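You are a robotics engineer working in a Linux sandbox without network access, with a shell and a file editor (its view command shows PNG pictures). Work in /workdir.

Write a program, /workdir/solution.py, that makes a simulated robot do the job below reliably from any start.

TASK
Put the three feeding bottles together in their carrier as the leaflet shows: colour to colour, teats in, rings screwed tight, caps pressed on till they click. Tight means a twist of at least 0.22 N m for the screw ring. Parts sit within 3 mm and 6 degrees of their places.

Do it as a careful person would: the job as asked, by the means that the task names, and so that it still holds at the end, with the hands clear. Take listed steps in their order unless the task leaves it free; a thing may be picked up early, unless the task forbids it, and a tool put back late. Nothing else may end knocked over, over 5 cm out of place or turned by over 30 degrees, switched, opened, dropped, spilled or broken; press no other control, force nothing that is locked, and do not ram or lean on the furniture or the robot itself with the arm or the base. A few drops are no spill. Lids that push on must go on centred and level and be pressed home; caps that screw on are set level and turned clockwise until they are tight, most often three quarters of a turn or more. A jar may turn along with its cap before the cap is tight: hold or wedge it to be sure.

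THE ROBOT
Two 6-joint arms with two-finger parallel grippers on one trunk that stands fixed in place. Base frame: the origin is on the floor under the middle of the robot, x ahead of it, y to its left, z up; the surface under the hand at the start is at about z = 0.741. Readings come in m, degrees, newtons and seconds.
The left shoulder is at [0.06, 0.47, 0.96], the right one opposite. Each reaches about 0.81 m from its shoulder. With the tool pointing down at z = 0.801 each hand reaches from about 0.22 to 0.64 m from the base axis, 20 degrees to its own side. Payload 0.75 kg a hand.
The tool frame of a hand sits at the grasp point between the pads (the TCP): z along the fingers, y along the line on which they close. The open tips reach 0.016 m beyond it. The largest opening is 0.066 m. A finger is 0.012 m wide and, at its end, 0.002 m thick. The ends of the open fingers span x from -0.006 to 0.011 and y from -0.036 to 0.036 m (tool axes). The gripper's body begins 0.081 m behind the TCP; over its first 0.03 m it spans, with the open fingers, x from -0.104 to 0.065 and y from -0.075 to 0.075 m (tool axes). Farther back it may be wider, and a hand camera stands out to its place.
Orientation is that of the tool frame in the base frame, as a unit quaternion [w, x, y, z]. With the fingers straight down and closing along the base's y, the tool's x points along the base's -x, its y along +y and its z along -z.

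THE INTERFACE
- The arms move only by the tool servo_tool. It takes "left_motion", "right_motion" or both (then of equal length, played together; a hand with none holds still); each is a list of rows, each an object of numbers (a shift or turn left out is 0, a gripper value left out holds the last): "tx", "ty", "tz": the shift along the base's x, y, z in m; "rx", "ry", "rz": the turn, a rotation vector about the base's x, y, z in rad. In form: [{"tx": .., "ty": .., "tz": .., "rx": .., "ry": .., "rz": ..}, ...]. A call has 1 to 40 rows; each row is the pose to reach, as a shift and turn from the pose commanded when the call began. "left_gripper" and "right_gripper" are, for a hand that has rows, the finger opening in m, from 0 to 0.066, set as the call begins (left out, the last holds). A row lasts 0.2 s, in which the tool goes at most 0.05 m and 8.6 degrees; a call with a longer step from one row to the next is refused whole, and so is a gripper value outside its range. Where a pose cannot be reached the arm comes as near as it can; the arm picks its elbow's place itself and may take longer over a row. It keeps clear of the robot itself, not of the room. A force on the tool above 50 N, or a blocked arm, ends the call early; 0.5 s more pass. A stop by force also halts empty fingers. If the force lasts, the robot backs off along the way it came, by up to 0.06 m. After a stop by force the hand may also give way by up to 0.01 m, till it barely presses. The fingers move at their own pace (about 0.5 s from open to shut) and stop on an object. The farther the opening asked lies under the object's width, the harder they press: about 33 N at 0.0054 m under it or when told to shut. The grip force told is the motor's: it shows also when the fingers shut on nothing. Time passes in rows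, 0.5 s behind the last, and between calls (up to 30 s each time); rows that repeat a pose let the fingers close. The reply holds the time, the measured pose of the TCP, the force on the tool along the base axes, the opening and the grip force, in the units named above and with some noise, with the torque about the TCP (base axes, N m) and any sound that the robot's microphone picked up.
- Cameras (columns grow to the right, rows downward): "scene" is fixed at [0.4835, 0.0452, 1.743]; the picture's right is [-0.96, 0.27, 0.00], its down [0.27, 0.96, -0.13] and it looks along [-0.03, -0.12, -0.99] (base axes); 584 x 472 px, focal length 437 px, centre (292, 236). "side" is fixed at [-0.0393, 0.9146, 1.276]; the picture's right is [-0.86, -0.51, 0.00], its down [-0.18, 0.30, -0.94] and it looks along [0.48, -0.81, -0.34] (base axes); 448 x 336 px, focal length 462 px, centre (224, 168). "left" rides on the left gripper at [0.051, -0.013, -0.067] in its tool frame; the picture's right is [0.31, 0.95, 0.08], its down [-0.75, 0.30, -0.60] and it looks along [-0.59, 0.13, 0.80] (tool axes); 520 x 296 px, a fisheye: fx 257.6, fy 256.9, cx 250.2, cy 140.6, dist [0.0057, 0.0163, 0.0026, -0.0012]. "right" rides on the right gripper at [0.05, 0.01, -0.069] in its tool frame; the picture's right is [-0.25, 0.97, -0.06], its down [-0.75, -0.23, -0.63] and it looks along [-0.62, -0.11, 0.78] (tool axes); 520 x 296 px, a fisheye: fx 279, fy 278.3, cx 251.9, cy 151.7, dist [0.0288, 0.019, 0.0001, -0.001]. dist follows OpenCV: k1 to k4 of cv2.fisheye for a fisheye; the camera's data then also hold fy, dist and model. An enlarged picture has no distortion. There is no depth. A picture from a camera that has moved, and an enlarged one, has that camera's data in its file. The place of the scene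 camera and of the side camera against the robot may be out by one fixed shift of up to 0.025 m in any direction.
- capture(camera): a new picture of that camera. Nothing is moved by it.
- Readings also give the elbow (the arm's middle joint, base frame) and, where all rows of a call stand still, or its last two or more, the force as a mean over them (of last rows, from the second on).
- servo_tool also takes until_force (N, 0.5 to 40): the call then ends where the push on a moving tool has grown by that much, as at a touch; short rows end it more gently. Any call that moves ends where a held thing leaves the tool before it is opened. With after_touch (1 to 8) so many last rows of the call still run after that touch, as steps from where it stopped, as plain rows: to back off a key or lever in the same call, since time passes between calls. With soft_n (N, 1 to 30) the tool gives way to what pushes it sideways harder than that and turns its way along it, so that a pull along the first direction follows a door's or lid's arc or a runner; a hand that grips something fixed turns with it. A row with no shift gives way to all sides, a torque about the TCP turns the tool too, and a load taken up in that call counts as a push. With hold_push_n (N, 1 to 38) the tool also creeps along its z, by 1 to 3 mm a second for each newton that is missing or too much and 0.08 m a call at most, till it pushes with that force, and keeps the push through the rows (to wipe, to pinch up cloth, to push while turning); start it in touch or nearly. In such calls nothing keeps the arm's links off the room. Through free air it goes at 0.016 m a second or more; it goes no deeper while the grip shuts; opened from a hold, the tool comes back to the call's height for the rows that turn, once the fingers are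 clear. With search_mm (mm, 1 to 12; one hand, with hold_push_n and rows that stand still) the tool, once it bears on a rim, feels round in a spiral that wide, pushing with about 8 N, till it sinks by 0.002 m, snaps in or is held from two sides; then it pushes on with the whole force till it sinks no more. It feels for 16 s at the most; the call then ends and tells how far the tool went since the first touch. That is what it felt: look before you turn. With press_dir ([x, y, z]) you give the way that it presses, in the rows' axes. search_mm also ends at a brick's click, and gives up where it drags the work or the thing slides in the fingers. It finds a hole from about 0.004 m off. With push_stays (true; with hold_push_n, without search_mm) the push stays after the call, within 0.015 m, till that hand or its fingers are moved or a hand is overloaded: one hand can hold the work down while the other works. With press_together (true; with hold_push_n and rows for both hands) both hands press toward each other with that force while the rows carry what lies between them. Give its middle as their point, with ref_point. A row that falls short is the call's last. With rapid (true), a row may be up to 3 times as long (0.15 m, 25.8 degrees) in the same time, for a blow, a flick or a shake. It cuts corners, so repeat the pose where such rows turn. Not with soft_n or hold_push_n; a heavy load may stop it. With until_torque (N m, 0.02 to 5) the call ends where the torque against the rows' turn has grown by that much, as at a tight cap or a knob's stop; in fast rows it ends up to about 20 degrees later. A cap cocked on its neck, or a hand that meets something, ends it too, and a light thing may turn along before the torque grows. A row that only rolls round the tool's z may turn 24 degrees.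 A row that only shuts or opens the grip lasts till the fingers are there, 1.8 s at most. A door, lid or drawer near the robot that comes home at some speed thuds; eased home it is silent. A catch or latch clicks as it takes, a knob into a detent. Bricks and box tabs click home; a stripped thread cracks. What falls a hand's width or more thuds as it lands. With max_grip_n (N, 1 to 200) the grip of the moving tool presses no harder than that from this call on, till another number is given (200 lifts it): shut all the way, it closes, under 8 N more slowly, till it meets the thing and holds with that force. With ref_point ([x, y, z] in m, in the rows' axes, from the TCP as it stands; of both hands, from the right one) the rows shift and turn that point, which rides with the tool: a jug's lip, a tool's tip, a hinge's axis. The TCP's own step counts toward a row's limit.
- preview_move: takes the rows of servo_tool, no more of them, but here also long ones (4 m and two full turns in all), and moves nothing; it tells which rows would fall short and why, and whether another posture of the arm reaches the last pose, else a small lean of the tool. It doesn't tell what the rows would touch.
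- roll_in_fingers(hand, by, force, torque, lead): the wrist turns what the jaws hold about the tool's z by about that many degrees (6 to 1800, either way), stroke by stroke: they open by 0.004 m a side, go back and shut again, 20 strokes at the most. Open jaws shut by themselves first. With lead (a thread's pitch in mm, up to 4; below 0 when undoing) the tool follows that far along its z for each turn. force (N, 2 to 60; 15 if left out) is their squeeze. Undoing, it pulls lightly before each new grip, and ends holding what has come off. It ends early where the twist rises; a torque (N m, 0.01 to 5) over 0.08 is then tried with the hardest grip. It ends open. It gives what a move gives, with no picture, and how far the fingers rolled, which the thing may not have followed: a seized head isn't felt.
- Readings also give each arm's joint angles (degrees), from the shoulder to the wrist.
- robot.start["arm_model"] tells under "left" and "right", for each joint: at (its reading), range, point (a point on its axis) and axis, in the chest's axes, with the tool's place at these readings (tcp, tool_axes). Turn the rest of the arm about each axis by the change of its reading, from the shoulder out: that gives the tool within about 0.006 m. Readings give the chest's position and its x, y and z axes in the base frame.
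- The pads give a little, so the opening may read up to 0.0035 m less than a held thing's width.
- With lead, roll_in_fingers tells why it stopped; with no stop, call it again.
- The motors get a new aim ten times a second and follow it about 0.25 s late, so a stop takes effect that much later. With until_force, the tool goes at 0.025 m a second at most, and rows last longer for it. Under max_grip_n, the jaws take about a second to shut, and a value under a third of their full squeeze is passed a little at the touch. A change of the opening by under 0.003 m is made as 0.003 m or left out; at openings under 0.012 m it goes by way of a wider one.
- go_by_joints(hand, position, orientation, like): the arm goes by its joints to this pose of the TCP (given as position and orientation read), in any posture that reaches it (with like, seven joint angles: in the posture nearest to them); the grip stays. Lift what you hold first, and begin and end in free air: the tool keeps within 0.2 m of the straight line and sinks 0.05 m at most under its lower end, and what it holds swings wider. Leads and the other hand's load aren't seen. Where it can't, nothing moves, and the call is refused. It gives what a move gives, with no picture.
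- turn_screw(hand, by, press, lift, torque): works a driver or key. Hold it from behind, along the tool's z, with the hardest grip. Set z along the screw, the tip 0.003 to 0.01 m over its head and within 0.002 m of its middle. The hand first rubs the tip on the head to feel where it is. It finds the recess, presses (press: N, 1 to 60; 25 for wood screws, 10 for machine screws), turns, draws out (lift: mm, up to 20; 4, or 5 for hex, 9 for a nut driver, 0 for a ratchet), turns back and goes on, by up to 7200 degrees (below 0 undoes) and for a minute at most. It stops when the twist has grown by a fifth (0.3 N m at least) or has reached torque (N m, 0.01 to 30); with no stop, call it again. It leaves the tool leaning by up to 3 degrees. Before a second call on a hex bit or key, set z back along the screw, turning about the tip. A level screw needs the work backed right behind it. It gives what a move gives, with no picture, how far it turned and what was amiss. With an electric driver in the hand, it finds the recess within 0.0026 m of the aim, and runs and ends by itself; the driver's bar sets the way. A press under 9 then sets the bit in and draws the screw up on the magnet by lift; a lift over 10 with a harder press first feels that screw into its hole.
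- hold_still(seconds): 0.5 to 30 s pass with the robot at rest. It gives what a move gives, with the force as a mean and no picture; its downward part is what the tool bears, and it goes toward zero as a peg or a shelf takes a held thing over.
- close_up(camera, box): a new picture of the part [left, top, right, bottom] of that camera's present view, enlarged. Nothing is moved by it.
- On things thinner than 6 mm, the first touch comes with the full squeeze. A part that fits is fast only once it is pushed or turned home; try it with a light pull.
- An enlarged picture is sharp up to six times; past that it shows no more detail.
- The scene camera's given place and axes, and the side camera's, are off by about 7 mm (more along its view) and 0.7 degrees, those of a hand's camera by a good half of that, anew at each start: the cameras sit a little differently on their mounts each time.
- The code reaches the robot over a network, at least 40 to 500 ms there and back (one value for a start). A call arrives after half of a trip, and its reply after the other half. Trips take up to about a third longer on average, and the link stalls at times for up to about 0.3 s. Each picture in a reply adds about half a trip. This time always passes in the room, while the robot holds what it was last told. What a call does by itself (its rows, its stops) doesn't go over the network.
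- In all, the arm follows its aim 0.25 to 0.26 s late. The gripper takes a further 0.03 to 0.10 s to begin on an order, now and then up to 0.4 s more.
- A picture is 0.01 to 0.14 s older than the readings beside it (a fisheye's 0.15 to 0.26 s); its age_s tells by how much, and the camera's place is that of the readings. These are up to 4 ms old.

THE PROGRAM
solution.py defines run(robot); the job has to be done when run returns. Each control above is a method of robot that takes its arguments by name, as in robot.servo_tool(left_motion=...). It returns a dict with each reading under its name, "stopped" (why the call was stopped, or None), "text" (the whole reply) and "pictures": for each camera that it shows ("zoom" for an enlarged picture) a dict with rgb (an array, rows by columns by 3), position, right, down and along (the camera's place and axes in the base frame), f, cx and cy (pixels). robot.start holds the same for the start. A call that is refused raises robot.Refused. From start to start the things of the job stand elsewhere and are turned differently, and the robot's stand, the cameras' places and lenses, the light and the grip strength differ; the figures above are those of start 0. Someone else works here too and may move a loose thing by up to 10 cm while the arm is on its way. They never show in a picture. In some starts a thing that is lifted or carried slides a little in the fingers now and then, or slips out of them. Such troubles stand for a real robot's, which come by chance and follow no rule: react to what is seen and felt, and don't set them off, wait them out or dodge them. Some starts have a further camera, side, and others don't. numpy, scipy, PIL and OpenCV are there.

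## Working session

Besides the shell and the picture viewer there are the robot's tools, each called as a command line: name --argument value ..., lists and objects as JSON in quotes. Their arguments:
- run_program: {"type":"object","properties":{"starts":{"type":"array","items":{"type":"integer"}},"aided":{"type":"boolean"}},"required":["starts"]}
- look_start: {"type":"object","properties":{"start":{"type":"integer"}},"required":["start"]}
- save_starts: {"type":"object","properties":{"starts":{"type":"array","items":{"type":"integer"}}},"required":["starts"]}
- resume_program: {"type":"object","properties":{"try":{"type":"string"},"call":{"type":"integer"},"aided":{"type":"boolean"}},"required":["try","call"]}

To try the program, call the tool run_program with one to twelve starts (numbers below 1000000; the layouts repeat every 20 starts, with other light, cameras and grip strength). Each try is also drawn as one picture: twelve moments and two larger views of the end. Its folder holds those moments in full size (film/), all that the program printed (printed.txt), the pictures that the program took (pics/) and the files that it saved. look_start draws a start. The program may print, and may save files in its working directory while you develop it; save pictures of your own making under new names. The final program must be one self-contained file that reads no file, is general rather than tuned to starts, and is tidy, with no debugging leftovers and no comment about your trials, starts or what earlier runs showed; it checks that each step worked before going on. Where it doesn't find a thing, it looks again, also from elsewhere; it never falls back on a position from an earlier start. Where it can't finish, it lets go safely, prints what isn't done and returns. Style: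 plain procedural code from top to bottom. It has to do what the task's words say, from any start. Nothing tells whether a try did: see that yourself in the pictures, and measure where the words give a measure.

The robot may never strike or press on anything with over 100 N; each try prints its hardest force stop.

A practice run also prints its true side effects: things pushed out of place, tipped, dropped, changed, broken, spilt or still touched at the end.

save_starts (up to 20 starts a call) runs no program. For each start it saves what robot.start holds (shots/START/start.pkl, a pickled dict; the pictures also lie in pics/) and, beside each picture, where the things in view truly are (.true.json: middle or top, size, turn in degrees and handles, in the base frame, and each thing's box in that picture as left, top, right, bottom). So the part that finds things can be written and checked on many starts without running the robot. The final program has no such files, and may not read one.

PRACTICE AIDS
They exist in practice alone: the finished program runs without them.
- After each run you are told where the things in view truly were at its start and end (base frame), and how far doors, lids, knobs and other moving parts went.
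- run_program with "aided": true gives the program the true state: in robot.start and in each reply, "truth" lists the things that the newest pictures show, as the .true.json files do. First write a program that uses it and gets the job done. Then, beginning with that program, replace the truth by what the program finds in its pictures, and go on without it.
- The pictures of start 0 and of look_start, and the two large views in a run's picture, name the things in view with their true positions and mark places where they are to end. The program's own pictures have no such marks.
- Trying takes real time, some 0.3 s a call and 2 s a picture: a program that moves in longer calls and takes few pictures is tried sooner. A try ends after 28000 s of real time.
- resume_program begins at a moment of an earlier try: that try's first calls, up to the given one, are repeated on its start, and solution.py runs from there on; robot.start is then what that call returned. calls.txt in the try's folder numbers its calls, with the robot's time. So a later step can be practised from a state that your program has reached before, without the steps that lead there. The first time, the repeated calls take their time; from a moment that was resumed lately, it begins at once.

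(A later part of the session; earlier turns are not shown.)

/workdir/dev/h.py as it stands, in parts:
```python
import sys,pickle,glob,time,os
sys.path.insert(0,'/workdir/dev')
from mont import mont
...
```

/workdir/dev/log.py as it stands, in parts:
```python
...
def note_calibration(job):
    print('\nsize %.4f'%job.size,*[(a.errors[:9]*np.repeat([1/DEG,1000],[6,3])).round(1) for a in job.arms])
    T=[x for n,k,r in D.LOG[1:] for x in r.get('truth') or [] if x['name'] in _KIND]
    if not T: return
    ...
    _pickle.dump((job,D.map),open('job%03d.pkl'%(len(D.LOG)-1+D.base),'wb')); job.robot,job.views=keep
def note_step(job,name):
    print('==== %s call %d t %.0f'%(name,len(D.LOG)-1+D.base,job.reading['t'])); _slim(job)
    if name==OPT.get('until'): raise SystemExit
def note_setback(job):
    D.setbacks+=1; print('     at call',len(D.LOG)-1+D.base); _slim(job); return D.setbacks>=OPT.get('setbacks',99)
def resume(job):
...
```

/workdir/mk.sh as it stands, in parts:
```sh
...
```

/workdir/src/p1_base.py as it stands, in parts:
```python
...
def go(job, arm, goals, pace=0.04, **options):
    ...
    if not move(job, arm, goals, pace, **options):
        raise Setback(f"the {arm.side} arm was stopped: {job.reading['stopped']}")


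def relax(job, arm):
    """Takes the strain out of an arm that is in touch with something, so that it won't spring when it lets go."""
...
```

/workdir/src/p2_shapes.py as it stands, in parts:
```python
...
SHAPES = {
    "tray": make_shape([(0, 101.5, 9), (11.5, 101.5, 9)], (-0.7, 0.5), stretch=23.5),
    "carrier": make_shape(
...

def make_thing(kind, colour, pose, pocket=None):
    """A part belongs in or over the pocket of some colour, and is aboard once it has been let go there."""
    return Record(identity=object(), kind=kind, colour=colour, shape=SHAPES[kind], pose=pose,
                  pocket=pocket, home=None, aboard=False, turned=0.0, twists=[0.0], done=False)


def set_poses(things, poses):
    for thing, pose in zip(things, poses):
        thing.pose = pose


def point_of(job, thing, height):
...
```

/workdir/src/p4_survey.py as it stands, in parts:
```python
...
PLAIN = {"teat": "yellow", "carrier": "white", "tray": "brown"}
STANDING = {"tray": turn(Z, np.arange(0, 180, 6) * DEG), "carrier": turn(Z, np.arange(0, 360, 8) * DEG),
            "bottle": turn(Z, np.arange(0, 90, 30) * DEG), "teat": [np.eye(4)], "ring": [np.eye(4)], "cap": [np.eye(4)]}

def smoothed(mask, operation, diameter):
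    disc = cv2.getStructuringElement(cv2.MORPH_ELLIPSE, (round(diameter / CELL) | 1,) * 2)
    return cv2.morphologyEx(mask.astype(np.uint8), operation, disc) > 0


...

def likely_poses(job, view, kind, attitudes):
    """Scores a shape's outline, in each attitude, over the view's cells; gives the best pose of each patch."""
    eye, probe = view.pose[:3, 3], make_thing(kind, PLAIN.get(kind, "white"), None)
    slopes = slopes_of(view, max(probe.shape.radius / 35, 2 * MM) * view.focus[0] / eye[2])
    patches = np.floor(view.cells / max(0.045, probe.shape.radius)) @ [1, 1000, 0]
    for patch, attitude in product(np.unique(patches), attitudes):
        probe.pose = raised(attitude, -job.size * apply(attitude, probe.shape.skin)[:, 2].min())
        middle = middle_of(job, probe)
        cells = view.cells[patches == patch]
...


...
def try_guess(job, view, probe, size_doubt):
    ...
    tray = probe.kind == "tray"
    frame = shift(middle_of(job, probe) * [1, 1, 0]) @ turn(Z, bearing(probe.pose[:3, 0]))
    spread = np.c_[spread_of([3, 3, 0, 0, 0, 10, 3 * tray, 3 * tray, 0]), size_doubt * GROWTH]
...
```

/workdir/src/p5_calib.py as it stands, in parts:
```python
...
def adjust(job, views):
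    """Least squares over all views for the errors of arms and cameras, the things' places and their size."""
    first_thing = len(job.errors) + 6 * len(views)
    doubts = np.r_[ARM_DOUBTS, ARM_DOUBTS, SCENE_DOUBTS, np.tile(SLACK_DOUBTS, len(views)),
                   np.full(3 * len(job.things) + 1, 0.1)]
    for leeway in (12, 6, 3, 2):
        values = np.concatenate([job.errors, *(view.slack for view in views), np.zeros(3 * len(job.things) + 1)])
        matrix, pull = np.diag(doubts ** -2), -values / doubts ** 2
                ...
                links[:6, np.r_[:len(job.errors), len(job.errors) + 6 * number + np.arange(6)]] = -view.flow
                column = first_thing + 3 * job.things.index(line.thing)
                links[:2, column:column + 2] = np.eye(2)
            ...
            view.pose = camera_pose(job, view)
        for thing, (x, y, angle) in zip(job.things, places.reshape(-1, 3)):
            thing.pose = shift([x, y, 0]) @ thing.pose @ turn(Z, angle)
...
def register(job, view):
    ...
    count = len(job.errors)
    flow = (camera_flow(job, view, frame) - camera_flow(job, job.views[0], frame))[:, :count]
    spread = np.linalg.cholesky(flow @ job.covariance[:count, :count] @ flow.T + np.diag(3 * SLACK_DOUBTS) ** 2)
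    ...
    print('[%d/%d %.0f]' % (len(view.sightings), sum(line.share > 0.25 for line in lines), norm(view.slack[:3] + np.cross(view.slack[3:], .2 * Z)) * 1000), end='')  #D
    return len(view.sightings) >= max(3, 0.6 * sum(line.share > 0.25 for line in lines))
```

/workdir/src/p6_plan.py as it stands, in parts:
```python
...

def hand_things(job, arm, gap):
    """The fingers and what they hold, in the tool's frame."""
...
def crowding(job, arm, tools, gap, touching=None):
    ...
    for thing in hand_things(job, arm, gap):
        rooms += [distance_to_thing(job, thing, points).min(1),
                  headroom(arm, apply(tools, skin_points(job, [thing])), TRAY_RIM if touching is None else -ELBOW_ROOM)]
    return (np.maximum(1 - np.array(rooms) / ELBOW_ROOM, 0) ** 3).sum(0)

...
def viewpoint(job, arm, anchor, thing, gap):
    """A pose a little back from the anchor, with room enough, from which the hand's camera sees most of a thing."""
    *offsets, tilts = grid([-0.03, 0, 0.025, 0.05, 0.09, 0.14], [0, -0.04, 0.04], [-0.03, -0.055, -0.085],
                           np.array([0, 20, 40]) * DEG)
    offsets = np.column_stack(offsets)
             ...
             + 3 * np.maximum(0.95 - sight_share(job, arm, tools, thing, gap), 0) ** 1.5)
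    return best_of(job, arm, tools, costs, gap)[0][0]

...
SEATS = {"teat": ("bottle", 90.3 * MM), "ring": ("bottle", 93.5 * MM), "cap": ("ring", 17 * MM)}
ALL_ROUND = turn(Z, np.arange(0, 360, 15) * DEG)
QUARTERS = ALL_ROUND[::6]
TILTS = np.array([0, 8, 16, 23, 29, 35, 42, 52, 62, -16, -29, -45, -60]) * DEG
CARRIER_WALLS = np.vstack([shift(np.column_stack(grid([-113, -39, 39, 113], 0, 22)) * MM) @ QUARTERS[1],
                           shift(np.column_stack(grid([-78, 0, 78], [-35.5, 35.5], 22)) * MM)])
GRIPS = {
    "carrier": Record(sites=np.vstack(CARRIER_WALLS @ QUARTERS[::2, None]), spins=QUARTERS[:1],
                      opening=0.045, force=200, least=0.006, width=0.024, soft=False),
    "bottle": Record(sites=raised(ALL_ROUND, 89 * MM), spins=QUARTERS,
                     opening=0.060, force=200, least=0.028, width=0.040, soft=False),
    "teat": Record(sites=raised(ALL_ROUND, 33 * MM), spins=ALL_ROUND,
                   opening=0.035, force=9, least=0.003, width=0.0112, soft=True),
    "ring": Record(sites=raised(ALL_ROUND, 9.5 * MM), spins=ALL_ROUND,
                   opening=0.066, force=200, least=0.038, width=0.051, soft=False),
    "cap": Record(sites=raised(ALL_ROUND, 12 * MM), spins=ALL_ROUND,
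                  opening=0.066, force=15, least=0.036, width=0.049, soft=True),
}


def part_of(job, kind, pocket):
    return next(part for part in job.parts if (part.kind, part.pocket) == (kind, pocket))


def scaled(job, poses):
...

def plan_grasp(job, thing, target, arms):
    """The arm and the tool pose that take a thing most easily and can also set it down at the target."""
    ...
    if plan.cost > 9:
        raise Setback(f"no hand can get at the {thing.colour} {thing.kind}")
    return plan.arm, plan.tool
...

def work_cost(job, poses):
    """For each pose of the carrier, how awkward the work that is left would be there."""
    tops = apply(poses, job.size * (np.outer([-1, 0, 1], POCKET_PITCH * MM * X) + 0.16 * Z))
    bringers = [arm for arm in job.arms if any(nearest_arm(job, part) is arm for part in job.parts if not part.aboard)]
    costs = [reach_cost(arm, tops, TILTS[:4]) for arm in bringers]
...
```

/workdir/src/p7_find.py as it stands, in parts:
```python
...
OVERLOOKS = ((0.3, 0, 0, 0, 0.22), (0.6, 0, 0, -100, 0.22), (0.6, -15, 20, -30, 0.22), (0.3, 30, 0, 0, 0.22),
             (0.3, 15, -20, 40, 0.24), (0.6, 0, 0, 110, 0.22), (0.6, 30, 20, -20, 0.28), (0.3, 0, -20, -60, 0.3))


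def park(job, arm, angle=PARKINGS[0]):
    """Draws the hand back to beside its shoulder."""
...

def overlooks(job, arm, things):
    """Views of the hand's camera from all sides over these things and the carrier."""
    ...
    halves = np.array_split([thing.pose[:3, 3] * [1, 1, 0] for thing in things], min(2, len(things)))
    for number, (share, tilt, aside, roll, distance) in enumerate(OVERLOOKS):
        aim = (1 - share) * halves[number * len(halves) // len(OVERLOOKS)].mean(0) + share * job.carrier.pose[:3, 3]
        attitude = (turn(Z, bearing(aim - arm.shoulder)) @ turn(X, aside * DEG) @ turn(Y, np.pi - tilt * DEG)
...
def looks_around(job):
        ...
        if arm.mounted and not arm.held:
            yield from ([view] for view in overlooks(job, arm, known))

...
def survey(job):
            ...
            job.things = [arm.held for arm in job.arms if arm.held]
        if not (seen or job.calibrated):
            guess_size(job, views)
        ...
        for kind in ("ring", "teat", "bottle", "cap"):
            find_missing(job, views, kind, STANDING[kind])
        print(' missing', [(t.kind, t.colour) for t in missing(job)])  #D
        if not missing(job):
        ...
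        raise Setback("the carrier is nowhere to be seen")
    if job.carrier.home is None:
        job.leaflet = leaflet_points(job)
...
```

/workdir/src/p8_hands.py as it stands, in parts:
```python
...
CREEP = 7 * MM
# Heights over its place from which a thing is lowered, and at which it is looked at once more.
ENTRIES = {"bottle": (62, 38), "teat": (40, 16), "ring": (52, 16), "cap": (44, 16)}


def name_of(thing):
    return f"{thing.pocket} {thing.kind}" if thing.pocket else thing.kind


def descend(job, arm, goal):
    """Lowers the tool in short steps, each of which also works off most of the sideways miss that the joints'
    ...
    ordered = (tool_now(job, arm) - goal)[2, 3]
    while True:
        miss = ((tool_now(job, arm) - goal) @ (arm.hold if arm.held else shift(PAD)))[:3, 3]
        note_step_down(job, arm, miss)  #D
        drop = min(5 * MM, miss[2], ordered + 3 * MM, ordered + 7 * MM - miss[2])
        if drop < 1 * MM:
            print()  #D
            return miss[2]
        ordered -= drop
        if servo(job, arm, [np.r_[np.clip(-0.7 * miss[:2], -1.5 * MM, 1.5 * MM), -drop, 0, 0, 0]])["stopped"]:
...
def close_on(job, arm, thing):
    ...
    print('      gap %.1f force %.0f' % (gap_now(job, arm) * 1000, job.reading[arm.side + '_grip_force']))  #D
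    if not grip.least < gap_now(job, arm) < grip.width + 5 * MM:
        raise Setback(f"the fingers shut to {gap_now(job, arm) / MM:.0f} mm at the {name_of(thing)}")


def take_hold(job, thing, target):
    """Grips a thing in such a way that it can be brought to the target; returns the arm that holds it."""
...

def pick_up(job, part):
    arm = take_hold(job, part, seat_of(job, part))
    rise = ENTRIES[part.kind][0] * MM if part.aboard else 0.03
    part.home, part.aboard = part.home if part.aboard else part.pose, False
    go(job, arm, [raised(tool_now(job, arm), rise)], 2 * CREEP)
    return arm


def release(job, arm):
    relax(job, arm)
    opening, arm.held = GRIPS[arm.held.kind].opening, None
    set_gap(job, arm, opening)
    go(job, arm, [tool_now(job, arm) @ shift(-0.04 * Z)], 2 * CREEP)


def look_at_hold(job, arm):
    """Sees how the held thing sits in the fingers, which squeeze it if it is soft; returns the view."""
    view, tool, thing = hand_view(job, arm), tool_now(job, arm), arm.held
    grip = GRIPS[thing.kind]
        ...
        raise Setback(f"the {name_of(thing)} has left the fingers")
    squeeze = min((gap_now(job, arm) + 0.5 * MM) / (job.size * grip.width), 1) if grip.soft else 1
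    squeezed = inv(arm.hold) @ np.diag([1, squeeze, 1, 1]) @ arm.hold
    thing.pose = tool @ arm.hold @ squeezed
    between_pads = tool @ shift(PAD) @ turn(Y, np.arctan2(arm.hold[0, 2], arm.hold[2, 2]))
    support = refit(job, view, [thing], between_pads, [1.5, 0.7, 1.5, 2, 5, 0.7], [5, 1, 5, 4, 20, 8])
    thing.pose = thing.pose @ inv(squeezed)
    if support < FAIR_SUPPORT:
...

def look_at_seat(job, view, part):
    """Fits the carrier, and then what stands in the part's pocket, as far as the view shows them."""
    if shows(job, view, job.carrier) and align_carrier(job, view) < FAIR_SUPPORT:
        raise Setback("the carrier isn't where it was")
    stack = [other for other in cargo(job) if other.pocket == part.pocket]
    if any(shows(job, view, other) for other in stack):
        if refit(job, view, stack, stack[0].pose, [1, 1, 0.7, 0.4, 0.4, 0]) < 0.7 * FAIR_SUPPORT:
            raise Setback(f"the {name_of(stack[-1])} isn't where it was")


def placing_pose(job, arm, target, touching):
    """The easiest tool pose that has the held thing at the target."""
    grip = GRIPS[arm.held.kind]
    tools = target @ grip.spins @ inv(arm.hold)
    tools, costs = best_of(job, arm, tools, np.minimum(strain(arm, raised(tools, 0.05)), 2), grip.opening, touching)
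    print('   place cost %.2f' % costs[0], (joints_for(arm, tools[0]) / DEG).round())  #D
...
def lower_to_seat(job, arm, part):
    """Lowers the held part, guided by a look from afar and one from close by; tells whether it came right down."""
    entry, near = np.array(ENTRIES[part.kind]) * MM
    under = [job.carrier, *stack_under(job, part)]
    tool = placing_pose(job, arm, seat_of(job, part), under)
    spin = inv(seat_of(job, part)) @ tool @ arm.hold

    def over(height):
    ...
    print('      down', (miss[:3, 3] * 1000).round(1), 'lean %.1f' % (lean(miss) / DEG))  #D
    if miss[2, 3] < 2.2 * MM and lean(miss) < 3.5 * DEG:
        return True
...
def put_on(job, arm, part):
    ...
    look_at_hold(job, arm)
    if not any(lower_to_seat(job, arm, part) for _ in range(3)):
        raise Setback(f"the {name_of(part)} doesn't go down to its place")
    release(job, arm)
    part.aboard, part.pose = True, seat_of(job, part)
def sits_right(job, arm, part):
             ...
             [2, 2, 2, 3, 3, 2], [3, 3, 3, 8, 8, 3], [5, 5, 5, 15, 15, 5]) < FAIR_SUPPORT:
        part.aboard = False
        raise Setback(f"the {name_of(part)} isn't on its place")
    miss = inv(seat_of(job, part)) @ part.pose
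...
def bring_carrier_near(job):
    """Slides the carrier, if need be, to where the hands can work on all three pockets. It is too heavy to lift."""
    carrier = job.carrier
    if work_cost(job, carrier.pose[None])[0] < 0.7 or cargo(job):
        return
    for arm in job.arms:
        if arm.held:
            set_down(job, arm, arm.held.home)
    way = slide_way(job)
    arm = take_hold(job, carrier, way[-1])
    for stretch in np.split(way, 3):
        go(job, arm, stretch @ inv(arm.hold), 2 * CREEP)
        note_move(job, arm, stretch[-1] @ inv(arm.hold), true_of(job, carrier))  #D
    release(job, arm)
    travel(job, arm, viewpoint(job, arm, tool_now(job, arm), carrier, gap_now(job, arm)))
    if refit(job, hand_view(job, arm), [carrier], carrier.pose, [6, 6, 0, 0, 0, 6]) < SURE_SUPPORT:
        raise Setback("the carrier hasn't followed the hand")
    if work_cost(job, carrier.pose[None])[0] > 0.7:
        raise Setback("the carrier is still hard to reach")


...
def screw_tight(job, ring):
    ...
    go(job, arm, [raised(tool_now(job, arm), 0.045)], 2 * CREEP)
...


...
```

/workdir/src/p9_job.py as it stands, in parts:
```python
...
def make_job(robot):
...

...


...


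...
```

```bash
cd /workdir && python3 - <<'E'
import sys,re; sys.path.insert(0,'/workdir/dev')
from ed import *
# ---- things
fn('make_thing','''
def make_thing(kind, colour, pose, pocket=None):
    """A part belongs in or over the pocket of some colour, and is aboard once it has been let go there."""
    return Record(identity=object(), kind=kind, colour=colour, shape=SHAPES[kind], pose=pose,
                  pocket=pocket, tumbled=False, aboard=False, turned=0.0, twists=[0.0], done=False)


def resting(job, thing, attitudes):
    """The poses in which a thing, in these attitudes, just touches the table."""
    return shift(-job.size * apply(attitudes, thing.shape.starts).min(-2) * Z) @ attitudes
''')
s=open('src/p4_survey.py').read()
a=s.index('STANDING = {'); b=s.index('\n\n\ndef smoothed')
s=s[:a]+'''ALL_ROUND = turn(Z, np.arange(0, 360, 15) * DEG)
STANDING = {"tray": turn(Z, np.arange(0, 180, 6) * DEG), "carrier": turn(Z, np.arange(0, 360, 8) * DEG),
            "bottle": ALL_ROUND[:6:2], "teat": ALL_ROUND[:1], "ring": ALL_ROUND[:1], "cap": ALL_ROUND[:1]}
# The leans at which a part that has tumbled may come to rest.
TUMBLED_LEANS = {"bottle": [90], "teat": [50, 115], "ring": [90, 180], "cap": [91, 107, 175]}'''+s[b:]
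open('src/p4_survey.py','w').write(s)
ed('p4','''    for patch, attitude in product(np.unique(patches), attitudes):
        probe.pose = raised(attitude, -job.size * apply(attitude, probe.shape.skin)[:, 2].min())
''','''    for patch, probe.pose in product(np.unique(patches), resting(job, probe, attitudes)):
''','def likely_poses(','''def any_attitude(kind):
    """All the ways in which a part may stand or lie."""
    return np.vstack([STANDING[kind], *(ALL_ROUND[::(24 if angle > 170 else 1 if kind == "bottle" else 2)]
                                        @ turn(Y, angle * DEG) for angle in TUMBLED_LEANS[kind])])


def likely_poses(''',' @ turn(Z, bearing(probe.pose[:3, 0]))',' @ turn(Z, bearing(probe.pose[:3, 0]))')
# ---- calibration with landmarks
ed('p5','''    first_thing = len(job.errors) + 6 * len(views)
''','''    things = list({id(line.thing): line.thing for view in views for line in view.sightings}.values())
    first_thing = len(job.errors) + 6 * len(views)
''','np.full(3 * len(job.things) + 1, 0.1)','np.full(3 * len(things) + 1, 0.1)','np.zeros(3 * len(job.things) + 1)','np.zeros(3 * len(things) + 1)',
'job.things.index(line.thing)','things.index(line.thing)','zip(job.things, places.reshape','zip(things, places.reshape',
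'>= max(3, 0.6 *','>= max(1, 0.6 *')
ed('p7','''             (0.3, 15, -20, 40, 0.24), (0.6, 0, 0, 110, 0.22), (0.6, 30, 20, -20, 0.28), (0.3, 0, -20, -60, 0.3))
''','''             (0.3, 15, -20, 40, 0.24), (0.6, 0, 0, 110, 0.22), (0.6, 30, 20, -20, 0.28), (0.3, 0, -20, -60, 0.3))
CARRIER_LOOKS = ((1, 0, 0, 0, 0.22), (1, 20, -15, -70, 0.24), (1, 0, 0, -150, 0.22), (1, -10, 20, 60, 0.24),
                 (1, 0, 0, 130, 0.28))
''','def overlooks(job, arm, things):','def overlooks(job, arm, things, looks):','enumerate(OVERLOOKS)','enumerate(looks)','len(OVERLOOKS)','len(looks)',
'overlooks(job, arm, known))','overlooks(job, arm, known, OVERLOOKS))',
'''            find_missing(job, views, kind, STANDING[kind])
''','''            if not any(part.tumbled for part in missing(job, kind)):
                find_missing(job, views, kind, STANDING[kind])
        for kind in TUMBLED_LEANS if job.views else ():
            for part in missing(job, kind):
                part.tumbled = True
            find_missing(job, views, kind, any_attitude(kind))
''','not (seen or job.calibrated)','not (seen or job.views)','if job.carrier.home is None:','if len(job.calibrations) < 2 and not cargo(job):')
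fn('calibrate','''
def calibrate(job, views, looks):
    """Measures where the scene camera and each arm that has work to do truly stand, from a survey's views and from
    looks with the hands. The views of earlier calibrations count too, with the things where they stood then."""
    for view in views:
        view.flow = camera_flow(job, view, np.eye(4))
        note_sightings(job, view, 3)
    adjust(job, job.views + views)
    for arm in job.arms:
        own = [part for part in job.things if part.pocket and nearest_arm(job, part) is arm]
        for view in overlooks(job, arm, own, looks) if own else ():
            arm.mounted = arm.mounted or mount_camera(job, view)
            if register(job, view):
                views.append(view)
                adjust(job, job.views + views)
        if own and not (arm.mounted and 2 * sum(view.arm is arm for view in views) >= len(looks)):
            raise Setback(f"the {arm.side} hand's pictures don't match the scene camera's")
    for reach in (3, 2):
        for view in views:
            note_sightings(job, view, reach)
        adjust(job, job.views + views)
    landmarks = {id(thing): Record(**vars(thing)) for thing in job.things}
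    for view in views:
        for line in view.sightings:
            line.thing = landmarks[id(line.thing)]
    job.views += views
    job.calibrations.append(looks)
    note_calibration(job)  #D
''')
ed('p5','camera_flow(job, job.views[0], frame)','camera_flow(job, job.overview, frame)')
ed('p9','calibrated=False','calibrations=[]')
fn('work','''
def work(job):
    """Finds the things and does what is left to do, in the leaflet's order."""
    if OVERLOOKS not in job.calibrations:
        calibrate(job, survey(job), OVERLOOKS)
    views = survey(job)
    if CARRIER_LOOKS not in job.calibrations:
        note_step(job, 'carrier')  #D
        if work_cost(job, job.carrier.pose[None])[0] > 0.7:
            bring_carrier_near(job)
            views = survey(job)
        calibrate(job, views, CARRIER_LOOKS)
    for part in job.parts:
        if not part.done:
            note_step(job, name_of(part))  #D
            fit_part(job, part)
''')
fn('fit_part','''
def fit_part(job, part):
    """Puts one part on its place and makes it fast. One that is nowhere on the table may have fallen on its place."""
    if part not in job.things:
        part.pose, part.aboard = seat_of(job, part), True
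        job.things.append(part)
    if not (part.aboard and (part.turned or clicked(job) or sits_right(job, upright_arm(job, part), part))):
        arm = fetch(job, part)
        put_on(job, arm, part)
        if not sits_right(job, arm, part):
            raise Setback(f"the {name_of(part)} sits askew")
    part.pose = screwed_down(job, part)
    if part.kind == "ring":
        screw_tight(job, part)
    if part.kind == "cap":
        press_home(job, part)
    part.done, job.sounds = True, ""
''')
ed('p9','''            job.things.remove(arm.held)
            arm.held = None
''','''            job.things.remove(arm.held)
            arm.held.tumbled, arm.held = True, None
''','set_down(job, arm, arm.held.home)','set_down(job, arm)')
# ---- planning
fn('best_of','''
def best_of(job, arm, tools, costs, gap, touching=None):
    """The best of the tool poses, once their costs are raised by their strain and their lack of room."""
    rolls = joints_for(arm, tools)[:, 5]
    costs = costs + strain(arm, tools) + 0.03 * abs(rolls - joints_now(job, arm)[5]) + (abs(rolls) > 160 * DEG)
    best = Record(cost=np.inf, arm=arm, index=0, tool=tools[0])
    for batch in np.array_split(np.argsort(costs), len(costs) // 40 + 1)[:20]:
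        if costs[batch[0]] < best.cost:
            totals = costs[batch] + 4 * crowding(job, arm, tools[batch], gap, touching)
            if totals.min() < best.cost:
                best.cost, best.index = totals.min(), batch[totals.argmin()]
                best.tool = tools[best.index]
    return best
''')
ed('p6','costs, gap)[0][0]','costs, gap).tool','[0, -0.04, 0.04], [-0.03, -0.055, -0.085],\n                           np','[0, -0.04, 0.04, -0.08, 0.08],\n                           [-0.03, -0.055, -0.085], np',
'''        rooms += [distance_to_thing(job, thing, points).min(1),
                  headroom(arm, apply(tools, skin_points(job, [thing])), TRAY_RIM if touching is None else -ELBOW_ROOM)]
''','''        skin = apply(tools, skin_points(job, [thing]))
        rooms += [distance_to_thing(job, thing, points).min(1), ELBOW_ROOM + 4 * skin[..., 2].min(1),
                  headroom(arm, skin, TRAY_RIM if touching is None else -ELBOW_ROOM)]
''','''if any(nearest_arm(job, part) is arm for part in job.parts if not part.aboard)]''','''if any(part.pocket and nearest_arm(job, part) is arm for part in job.things)]''')
s=open('src/p6_plan.py').read()
a=s.index('ALL_ROUND = '); b=s.index('\n\n\ndef part_of')
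s=s[:a]+'''QUARTERS = ALL_ROUND[::6]
TILTS = np.r_[0, 8, 16, 23, 29, 35, 42, 52, 62, 69, 90:181:15, -16, -29, -42, -52, -62, -69, -90:-180:-15] * DEG
CARRIER_WALLS = [*shift(np.column_stack(grid([-113, -39, 39, 113], 0, 22)) * MM) @ QUARTERS[1],
                 *shift(np.column_stack(grid([-78, 0, 78], [-35.5, 35.5], 22)) * MM)]
# Sites are where the fingertips may grip, each set with its cost; spins are the turns that leave a thing alike.
GRIPS = {
    "carrier": Record(sites=[(wall @ QUARTERS[::2], 8 * norm(wall[:2, 3])) for wall in CARRIER_WALLS],
                      spins=QUARTERS[:1], opening=0.045, force=200, least=0.006, width=0.024, soft=False),
    "bottle": Record(sites=[(raised(QUARTERS, 58 * MM), 0), (raised(ALL_ROUND, 88 * MM), 2)],
                     spins=QUARTERS, opening=0.066, force=200, least=0.028, width=0.052, soft=False),
    "teat": Record(sites=[(raised(ALL_ROUND, 32 * MM), 0)],
                   spins=ALL_ROUND, opening=0.035, force=9, least=0.003, width=0.0112, soft=True),
    "ring": Record(sites=[(raised(ALL_ROUND, 8.5 * MM), 0), (raised(ALL_ROUND, 18 * MM), 0.6)],
                   spins=ALL_ROUND, opening=0.066, force=200, least=0.034, width=0.051, soft=False),
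    "cap": Record(sites=[(raised(ALL_ROUND, 11 * MM), 0), (raised(ALL_ROUND, 17 * MM), 0.2)],
                  spins=ALL_ROUND, opening=0.066, force=11, least=0.034, width=0.0485, soft=True),
}
REGRASP_COST = 1.5'''+s[b:]
open('src/p6_plan.py','w').write(s)
fn('plan_grasp','''
def too_steep(thing, tilts):
    """Whether the hand is tilted too far against a thing's axis to put the thing on its place."""
    return abs(tilts) > (47 if thing.kind in ("bottle", "carrier") else 75) * DEG


def plan_grasp(job, thing, target, arms):
    """The arm and the tool pose that take a thing most easily and, if possible, also set it down at the target."""
    grip = GRIPS[thing.kind]
    sites = scaled(job, np.vstack([poses for poses, _ in grip.sites]))
    costs = np.concatenate([np.full(len(poses), cost) for poses, cost in grip.sites])
    numbers, tilts = grid(range(len(sites)), TILTS)
    holds = gripping(sites[numbers], tilts)
    tools = thing.pose @ holds
    costs = costs[numbers] + (tilts ** 2 + (np.pi - lean(tools)) ** 2) / 2 + 9 * (lean(tools) < 115 * DEG)
    holds, tools, tilts, costs = (values[costs < 9] for values in (holds, tools, tilts, costs))
    plans = []
    for arm in arms:
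        placings = raised(target, 0.04) @ grip.spins[:, None] @ holds
        rolls = joints_for(arm, placings)[..., 5] - joints_for(arm, tools)[:, 5]
        later = (strain(arm, placings) + 9 * (abs(rolls) > np.pi)).min(0) + 9 * too_steep(thing, tilts)
        if thing is job.carrier:
            later += 4 * crowding(job, arm, target @ holds, grip.opening, [thing])
        else:
            later = np.minimum(later, REGRASP_COST) + np.minimum(strain(arm, raised(tools, 0.06)), 2) / 2
        plans.append(best_of(job, arm, tools, costs + later, grip.opening, [thing, *stack_under(job, thing)]))
    plan = min(plans, key=lambda plan: plan.cost)
    print('   grasp', plan.arm.side, 'cost %.2f tilt %.0f strain %.2f crowd %.2f' % (plan.cost, 180 - lean(plan.tool) / DEG, strain(plan.arm, plan.tool), crowding(job, plan.arm, plan.tool[None], grip.opening, [thing])[0]), 'site %.0f' % ((inv(thing.pose) @ plan.tool @ shift(PAD))[2, 3] * 1000), (joints_for(plan.arm, plan.tool) / DEG).round())  #D
    if plan.cost > 9:
        raise Setback(f"no hand can get at the {thing.colour} {thing.kind}")
    return plan.arm, plan.tool
''')
ed('p6','def work_cost(','''def plan_rest(job, arm):
    """A pose on a free spot of the table for the held part: upright if the hand can do that,
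    or else lying so that the next grasp can come from its top's side."""
    part, grip = arm.held, GRIPS[arm.held.kind]
    spots = CELLS[::8, ::8][smoothed(job.table.bare, cv2.MORPH_ERODE, 0.1)[::8, ::8]]
    room = distance_to_feet(job, job.trays + [thing for thing in job.things if thing is not part], spots)
    near = np.flatnonzero((room > 0.05) & (norm(spots - arm.shoulder * [1, 1, 0], axis=1) < 0.56))
    if not near.size:
        raise Setback(f"there is no free spot for the {name_of(part)}")
    leans = np.r_[0, TUMBLED_LEANS[part.kind]] * DEG
    attitudes = turn(Y, leans)[:, None] @ grip.spins
    attitudes = attitudes[range(len(leans)), lean(attitudes @ inv(arm.hold)).argmax(1)]
    spot, heading, rest = grid(near, range(len(ALL_ROUND)), range(len(leans)))
    places = shift(spots[spot]) @ ALL_ROUND[heading]
    tools = places @ resting(job, part, attitudes)[rest] @ inv(arm.hold)
    next_tools = gripping(raised(places, 0.04), -45 * DEG * (leans[rest] > 0))
    costs = (2 * leans[rest] + (np.pi - lean(tools)) ** 2 / 2 + np.minimum(strain(arm, next_tools), 3)
             + 20 * np.maximum(0.12 - room[spot], 0) + norm(spots[spot] - part.pose[:3, 3], axis=1))
    return best_of(job, arm, tools, costs, grip.opening, []).tool @ arm.hold


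def work_cost(''')
fn('name_of','')
ed('p2','def resting(','''def name_of(thing):
    return f"{thing.pocket} {thing.kind}" if thing.pocket else thing.kind


def resting(''')
ed('p6','{thing.colour} {thing.kind}")','{name_of(thing)}")')
E
grep -n "ENTRIES = " -A6 src/p8_hands.py
```

```text
7:ENTRIES = {"bottle": (62, 38), "teat": (40, 16), "ring": (52, 16), "cap": (44, 16)}
8-
9-
10-def descend(job, arm, goal):
11-    """Lowers the tool in short steps, each of which also works off most of the sideways miss that the joints'
12-    friction leaves, for as long as the tool follows. Returns how far above the goal it ends."""
13-    way = (tool_now(job, arm) - goal)[2, 3]
```

```bash
cd /workdir && python3 - <<'E'
import sys,re; sys.path.insert(0,'/workdir/dev')
from ed import *
ed('p8','''# Heights over its place from which a thing is lowered, and at which it is looked at once more.
ENTRIES = {"bottle": (62, 38), "teat": (40, 16), "ring": (52, 16), "cap": (44, 16)}
''','''TOUCH = 3.5
# Heights in mm over its place from which a part is lowered, at which it is looked at once more, and when it is down.
ENTRIES = {"bottle": (62, 38, 6), "teat": (40, 16, 2.8), "ring": (52, 16, 4), "cap": (44, 16, 2.3)}
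''','''        drop = min(5 * MM,''','''        if job.reading[arm.side + "_wrist_force"][2] < TOUCH:
            ordered = max(ordered, miss[2] - 3 * MM)
        drop = min(5 * MM,''','''    while True:
        miss = ((''','''    for _ in range(15):
        miss = ((''','''            print()  #D
            return miss[2]
''','''            break
''','''            raise Setback(f"the {arm.side} arm was stopped: {job.reading['stopped']}")
''','''            raise Setback(f"the {arm.side} arm was stopped: {job.reading['stopped']}")
    print()  #D
    return miss[2]
''','< grip.width + 5 * MM:','< job.size * grip.width + 3 * MM:')
fn('take_hold','''
def settle_attitude(job, view, part):
    """Tries a part that has tumbled in every attitude, and keeps the one that fits the view best."""
    middle, fits = middle_of(job, part), []
    for part.pose in resting(job, part, any_attitude(part.kind)):
        part.pose = shift((middle - middle_of(job, part)) * [1, 1, 0] + floor_at(job, middle) * Z) @ part.pose
        support = support_of(fit(job, view, [part], shift(middle_of(job, part)), spread_of([4, 4, 1, 2, 2, 10])))
        fits.append((support + 0.05 * (lean(part.pose) < 10 * DEG), part.pose))
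    print('      attitudes', sorted([(round(float(s), 2), round(lean(p) / DEG)) for s, p in fits])[::-1][:6])  #D
    part.pose, part.tumbled = max(fits, key=lambda pair: pair[0])[1], False


def look_at_loose(job, view, thing):
    if thing.tumbled:
        settle_attitude(job, view, thing)
    if thing.aboard or lean(thing.pose) > 0.1 * DEG:
        doubts = [3, 3, 1, 3, 3, 5], [6, 6, 5, 15, 15, 15]
    else:
        doubts = [3, 3, 0, 0, 0, 5 * thing.shape.angular], [6, 6, 0, 0, 0, 10 * thing.shape.angular]
    if refit(job, view, [thing], shift(middle_of(job, thing)), *doubts) < FAIR_SUPPORT + 0.1:
        thing.tumbled = thing is not job.carrier and not thing.aboard
        raise Setback(f"the {name_of(thing)} isn't where it was")


def drawn_back(job, tool, thing):
    """The tool pose from which the fingers go round a thing, and to which they leave it."""
    depth = PAD[2] - apply(inv(tool), skin_points(job, [thing]))[:, 2].min()
    return tool @ shift(-np.clip(depth + 0.02, 0.04, 0.06) * Z)


def take_hold(job, thing, target):
    """Grips a thing, if possible in such a way that it can be brought to the target; returns the arm that holds it."""
    for _ in range(1 + thing.tumbled):
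        arm, tool = plan_grasp(job, thing, target, [arm for arm in job.arms if arm.mounted])
        hold, opening = inv(tool) @ thing.pose, GRIPS[thing.kind].opening
        make_way_for(job, arm)
        travel(job, arm, viewpoint(job, arm, drawn_back(job, tool, thing) @ shift(0.02 * Z), thing, opening), opening)
        look_at_loose(job, hand_view(job, arm), thing)
    if not thing.shape.angular:
        thing.pose = thing.pose @ turn(Z, bearing((inv(thing.pose) @ tool @ hold)[:3, 0]))
    tool = thing.pose @ inv(hold)
    go(job, arm, [drawn_back(job, tool, thing), tool @ shift(-0.022 * Z)], 2 * CREEP)
    go(job, arm, [tool], CREEP)
    note_move(job, arm, tool)  #D
    if norm((tool_now(job, arm) - tool)[:3, 3]) > 7 * MM:
        raise Setback(f"the {arm.side} hand stopped short of the {name_of(thing)}")
    close_on(job, arm, thing)
    arm.held, arm.hold = thing, inv(tool_now(job, arm)) @ thing.pose
    arm.hold[1, 3] = hold[1, 3]
    return arm
''')
fn('pick_up','''
def pick_up(job, part):
    arm = take_hold(job, part, seat_of(job, part))
    rise = ENTRIES[part.kind][0] * MM if part.aboard else 0.03
    part.aboard, part.turned, part.twists, job.sounds = False, 0.0, [0.0], ""
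    go(job, arm, [raised(tool_now(job, arm), rise)], 2 * CREEP)
    return arm
''')
fn('release','''
def release(job, arm):
    relax(job, arm)
    thing, arm.held = arm.held, None
    set_gap(job, arm, GRIPS[thing.kind].opening)
    go(job, arm, [drawn_back(job, tool_now(job, arm), thing)], 2 * CREEP)
''')
ed('p8','''    squeeze = min((gap_now(job, arm) + 0.5 * MM) / (job.size * grip.width), 1) if grip.soft else 1
''','''    squeeze = min(gap_now(job, arm) / (job.size * grip.width) + 0.04, 1) if grip.soft else 1
''','''between_pads, [1.5, 0.7, 1.5, 2, 5, 0.7], [5, 1, 5, 4, 20, 8])''','''between_pads,
                    [1, 0.7, 1, 1, 2, 0.5], [4, 0.7, 5, 1, 4, 0.5], [6, 1, 8, 4, 20, 8])''')
ed('p6','width=0.0485','width=0.0497')
fn('placing_pose','''
def plan_placing(job, arm):
    """The easiest tool pose that has the held part on its place."""
    part, grip = arm.held, GRIPS[arm.held.kind]
    tools = seat_of(job, part) @ grip.spins @ inv(arm.hold)
    plan = best_of(job, arm, tools, np.minimum(strain(arm, raised(tools, 0.05)), 2), grip.opening,
                   [job.carrier, *stack_under(job, part)])
    print('   place cost %.2f' % plan.cost, (joints_for(arm, plan.tool) / DEG).round())  #D
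    return plan
''')
fn('set_down','''
def set_down(job, arm):
    """Sets the held part down on a free spot of the table."""
    part, target = arm.held, plan_rest(job, arm)
    print('   set down at', (target[:3, 3] * 1000).round(), 'lean %.0f' % (lean(target) / DEG))  #D
    make_way_for(job, arm)
    travel(job, arm, raised(target, 0.04) @ inv(arm.hold))
    descend(job, arm, raised(target, -2 * MM) @ inv(arm.hold))
    release(job, arm)
    part.pose = shift((part.pose - target)[:3, 3] * [1, 1, 0]) @ target


def fetch(job, part):
    """Gets a part into a hand such that it can be put on; that may take setting it down and gripping it anew."""
    for arm in job.arms:
        if arm.held not in (None, part):
            set_down(job, arm)
    for _ in range(5):
        arm = next((arm for arm in job.arms if arm.held), None) or pick_up(job, part)
        look_at_hold(job, arm)
        by_the_neck = part.kind == "bottle" and gap_now(job, arm) < 0.85 * job.size * GRIPS["bottle"].width
        if not (by_the_neck or too_steep(part, np.pi - lean(arm.hold)) or plan_placing(job, arm).cost > 5):
            return arm
        set_down(job, arm)
    raise Setback(f"the {name_of(part)} can't be gripped the right way")
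''')
fn('holder_of','')
ed('p8','''    entry, near = np.array(ENTRIES[part.kind]) * MM
    under = [job.carrier, *stack_under(job, part)]
    tool = placing_pose(job, arm, seat_of(job, part), under)
    spin = inv(seat_of(job, part)) @ tool @ arm.hold
''','''    entry, near, down = np.array(ENTRIES[part.kind]) * MM
    under = [job.carrier, *stack_under(job, part)]
    spin = inv(seat_of(job, part)) @ plan_placing(job, arm).tool @ arm.hold
''','if miss[2, 3] < 2.2 * MM and lean(miss) < 3.5 * DEG:','if clicked(job) or miss[2, 3] < down and lean(miss) < 6 * DEG:',
'''    look_at_hold(job, arm)
    if not any(lower_to_seat(job, arm, part) for _ in range(3)):
''','''    if not any(lower_to_seat(job, arm, part) for _ in range(3)):
        set_down(job, arm)
''','''        part.aboard = False
        raise Setback(f"the {name_of(part)} isn't on its place")''','''        part.aboard, part.tumbled = False, True
        raise Setback(f"the {name_of(part)} isn't on its place")''',
'''    """Slides the carrier, if need be, to where the hands can work on all three pockets. It is too heavy to lift."""
    carrier = job.carrier
    if work_cost(job, carrier.pose[None])[0] < 0.7 or cargo(job):
        return
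    for arm in job.arms:
        if arm.held:
            set_down(job, arm, arm.held.home)
    way = slide_way(job)
    arm = take_hold(job, carrier, way[-1])
''','''    """Slides the carrier to where the hands can work on all three pockets. It is too heavy to lift."""
    way = slide_way(job)
    arm = take_hold(job, job.carrier, way[-1])
''','true_of(job, carrier))','true_of(job, job.carrier))','''    travel(job, arm, viewpoint(job, arm, tool_now(job, arm), carrier, gap_now(job, arm)))
    if refit(job, hand_view(job, arm), [carrier], carrier.pose, [6, 6, 0, 0, 0, 6]) < SURE_SUPPORT:
        raise Setback("the carrier hasn't followed the hand")
    if work_cost(job, carrier.pose[None])[0] > 0.7:
        raise Setback("the carrier is still hard to reach")
''','',
'''    if not is_tight(ring) or ring.turned < LEAST_TURN or not sits_right(job, arm, ring):
        raise Setback(f"the {name_of(ring)} isn't screwed home after {ring.turned / DEG:.0f} degrees")
    ring.pose = screwed_down(job, ring)
''','''    if not is_tight(ring):
        ring.turned = 0.0
        raise Setback(f"the {name_of(ring)} turns without getting tight")
    if ring.turned < LEAST_TURN:
        ring.twists = [0.0]
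        raise Setback(f"the {name_of(ring)} sticks after only {ring.turned / DEG:.0f} degrees")
''')
fn('look_at_seat','''
def look_at_seat(job, view, part):
    """Fits the carrier, and then what stands in the part's pocket, as far as the view shows them."""
    if shows(job, view, job.carrier) and align_carrier(job, view) < FAIR_SUPPORT:
        raise Setback("the carrier isn't where it was")
    stack = [other for other in cargo(job) if other.pocket == part.pocket]
    if any(shows(job, view, other) for other in stack):
        refit(job, view, stack, stack[0].pose, [1, 1, 0.7, 0.4, 0.4, 0])
        for line in outlines(job, view, stack[-1:], 80):
            find_edges(job, view, line, 4)
            print('      top %.2f share %.2f' % (line.support, line.share))  #D
            if line.share > 0.5 and line.support < 0.7 * FAIR_SUPPORT:
                line.thing.done = False
                raise Setback(f"the {name_of(line.thing)} isn't where it was")
''')
ed('p9','''        if work_cost(job, job.carrier.pose[None])[0] > 0.7:
            bring_carrier_near(job)
            views = survey(job)
''','''        for bearable in (0.5, 0.7, 1):
            if work_cost(job, job.carrier.pose[None])[0] > bearable:
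                bring_carrier_near(job)
                views = survey(job)
''','''        part.pose, part.aboard = seat_of(job, part), True
''','''        part.pose, part.aboard, part.tumbled = seat_of(job, part), True, False
''')
ed('/workdir/dev/log.py',"T=[x for n,k,r in D.LOG[1:] for x","T=[x for n,k,r in D.LOG[-32:] for x")
E
./mk.sh "setbacks=6"; python3 dev/tj.py bottle,teat,ring,cap 2>&1 | head -12
```

```text
1831 solution.py
300 w0.27 ov0 bl:0.2/23/.00@55 bl:0.5/16/.00@55 bl:0.0/8/.00@55 tl:0.2/29/.00@31 tl:0.1/16/.00@31 tl:0.3/29/.00@31 rr:1.1/0/.27@8 rr:0.8/8/.18@8 rr:0.0/16/.00@8 cr:0.0/0/.00@11 cr:0.0/0/.00@11 cr:0.2/16/.05@11
302 w0.23 ov0 bl:0.2/16/.00@60 bl:0.0/0/.00@60 bl:0.0/0/.00@60 tl:0.2/23/.00@33 tl:0.0/8/.00@33 tl:0.0/8/.00@33 rr:0.1/16/.00@9 rr:0.7/23/.13@9 rr:2.4/35/.15@19 cr:0.5/29/.00@11 cr:0.5/16/.06@18 cr:0.2/23/.00@11
303 w0.21 ov0 bl:0.2/23/.00@59 bl:0.2/8/.03@59 bl:0.0/8/.00@59 tl:0.2/23/.00@32 tl:0.1/16/.00@32 tl:0.0/16/.00@32 rr:1.5/29/.08@18 rr:0.1/16/.01@9 rr:0.7/16/.12@9 cr:0.3/23/.01@11 cr:0.0/8/.00@11 cr:0.2/23/.01@11
307 w0.21 ov0 bl:0.1/8/.02@61 bl:0.0/0/.01@61 bl:0.1/16/.00@61 tl:0.0/0/.00@34 tl:0.0/8/.00@34 tl:0.2/23/.00@34 rr:1.1/23/.08@19 rr:0.5/29/.06@9 rr:0.1/8/.00@9 cr:0.2/23/.00@12 cr:0.0/8/.01@12 cr:0.1/16/.00@12
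310 w0.17 ov6 bl:0.0/8/.00@57 bl:0.3/8/.00@57 bl:0.1/16/.00@57 tl:0.0/0/.00@32 tl:0.0/8/.00@32 tl:0.1/23/.00@32 rr:1.0/29/.06@8 rr:0.3/16/.06@8 rr:0.7/23/.15@8 cr:0.1/23/.00@11 cr:0.0/8/.00@11 cr:0.3/29/.02@11
312 w0.18 ov0 bl:0.6/16/.07@55 bl:0.0/0/.00@55 bl:0.0/0/.00@55 tl:0.2/23/.00@30 tl:0.0/8/.00@30 tl:0.0/16/.00@30 rr:1.8/8/.31@17 rr:0.0/16/.00@8 rr:1.7/35/.16@17 cr:0.0/8/.00@10 cr:1.3/29/.18@16 cr:0.1/23/.00@10
313 w0.20 ov0 bl:0.3/16/.04@62 bl:0.0/0/.00@62 bl:0.0/0/.00@62 tl:0.2/23/.00@34 tl:0.0/8/.00@34 tl:0.0/0/.00@34 rr:0.0/0/.02@9 rr:2.0/42/.17@19 rr:0.3/29/.02@9 cr:0.9/29/.03@18 cr:0.6/16/.10@18 cr:0.2/23/.00@12
314 w0.19 ov0 bl:0.6/16/.10@56 bl:0.0/0/.00@56 bl:0.5/35/.00@56 tl:0.2/23/.00@31 tl:0.1/16/.00@31 tl:0.5/35/.00@31 rr:0.3/16/.06@8 rr:0.0/16/.00@8 rr:0.1/23/.00@8 cr:0.0/8/.00@11 cr:0.1/16/.01@11 cr:0.5/23/.08@11
318 w0.22 ov0 bl:0.0/0/.00@59 bl:0.0/8/.00@59 bl:0.1/23/.00@59 tl:0.0/0/.00@33 tl:0.0/8/.00@33 tl:0.2/23/.00@33 rr:0.4/23/.06@9 rr:0.6/29/.01@9 rr:0.1/23/.00@9 cr:0.8/29/.08@17 cr:0.8/16/.15@17 cr:0.5/16/.03@17
319 w0.21 ov0 bl:0.8/8/.01@60 bl:0.2/23/.00@60 bl:0.0/0/.00@60 tl:0.2/23/.00@33 tl:0.0/8/.00@33 tl:0.3/29/.00@33 rr:0.0/0/.00@9 rr:0.0/8/.00@9 rr:0.4/23/.01@9 cr:0.0/0/.00@11 cr:0.2/16/.04@11 cr:0.7/23/.08@18
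320 w0.27 ov0 bl:0.2/23/.00@55 bl:0.5/16/.01@55 bl:0.0/8/.00@55 tl:0.2/29/.00@31 tl:0.1/16/.00@31 tl:0.3/29/.00@31 rr:1.1/0/.27@8 rr:0.8/8/.18@8 rr:0.0/16/.00@8 cr:0.0/0/.00@11 cr:0.0/0/.00@11 cr:0.2/16/.05@11
322 w0.23 ov0 bl:0.2/16/.00@60 bl:0.0/0/.00@60 bl:0.0/0/.00@60 tl:0.2/23/.00@33 tl:0.0/8/.00@33 tl:0.0/8/.00@33 rr:0.1/16/.00@9 rr:0.7/23/.13@9 rr:2.4/35/.15@19 cr:0.5/29/.00@11 cr:0.5/16/.06@18 cr:0.2/23/.00@11
```

```bash
cd /workdir && python3 - <<'E'
import sys,re; sys.path.insert(0,'/workdir/dev')
from ed import *
ed('p2','(11.5, 101.5, 9)], (-0.7','(11.4, 101.5, 9), (11.5, 97.5, 5)], (-0.7')
fn('hand_things','''
def hand_things(job, arm, gaps):
    """The fingers, at one gap or several, and what they hold, in the tool's frame."""
    held = [make_thing(arm.held.kind, "white", arm.hold)] if arm.held else []
    return [finger for gap in np.atleast_1d(gaps) for finger in fingers(job, np.eye(4), gap)] + held
''')
ed('p6','''        plans.append(best_of(job, arm, tools, costs + later, grip.opening, [thing, *stack_under(job, thing)]))
''','''        plans.append(best_of(job, arm, tools, costs + later, [grip.opening, job.size * grip.width],
                             [thing, *stack_under(job, thing)]))
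''')
ed('/workdir/dev/log.py',"def note_step(job,name):\n","""def note_step(job,name):
    if name=='carrier' and D.map:
        for x in {x['name']:x for n,k,r in D.LOG[-8:] for x in r.get('truth') or [] if 'tray' in x['name']}.values():
            t=min(job.trays,key=lambda t:norm(t.pose[:3,3]-_mine(x))); print('tray E',((t.pose[:3,3]-_mine(x))[:2]*1000).round(1),(norm(t.pose[:3,:2],axis=0)*job.size*[250,203]-1000*np.array(x['size'][1::-1])).round(1))
""")
E
./mk.sh "setbacks=6"; python3 dev/tj.py ring,cap 2>&1 | head -4
```

```text
1836 solution.py
300 w0.27 ov0 rr:2.0/8/.28@17 rr:1.7/8/.21@17 rr:0.1/16/.00@8 cr:0.0/0/.00@11 cr:0.0/0/.01@11 cr:0.5/29/.01@16
302 w0.23 ov0 rr:0.1/16/.00@9 rr:1.0/16/.06@19 rr:3.9/42/.39@19 cr:0.5/29/.00@11 cr:0.8/23/.05@18 cr:0.2/23/.00@11
303 w0.21 ov0 rr:1.9/29/.12@18 rr:0.2/16/.00@9 rr:1.5/16/.11@18 cr:0.3/23/.00@11 cr:0.0/8/.01@11 cr:0.3/23/.00@11
307 w0.21 ov0 rr:1.5/23/.16@19 rr:0.8/23/.10@9 rr:0.1/8/.00@9 cr:0.2/23/.00@12 cr:0.4/8/.05@12 cr:0.1/16/.00@12
```

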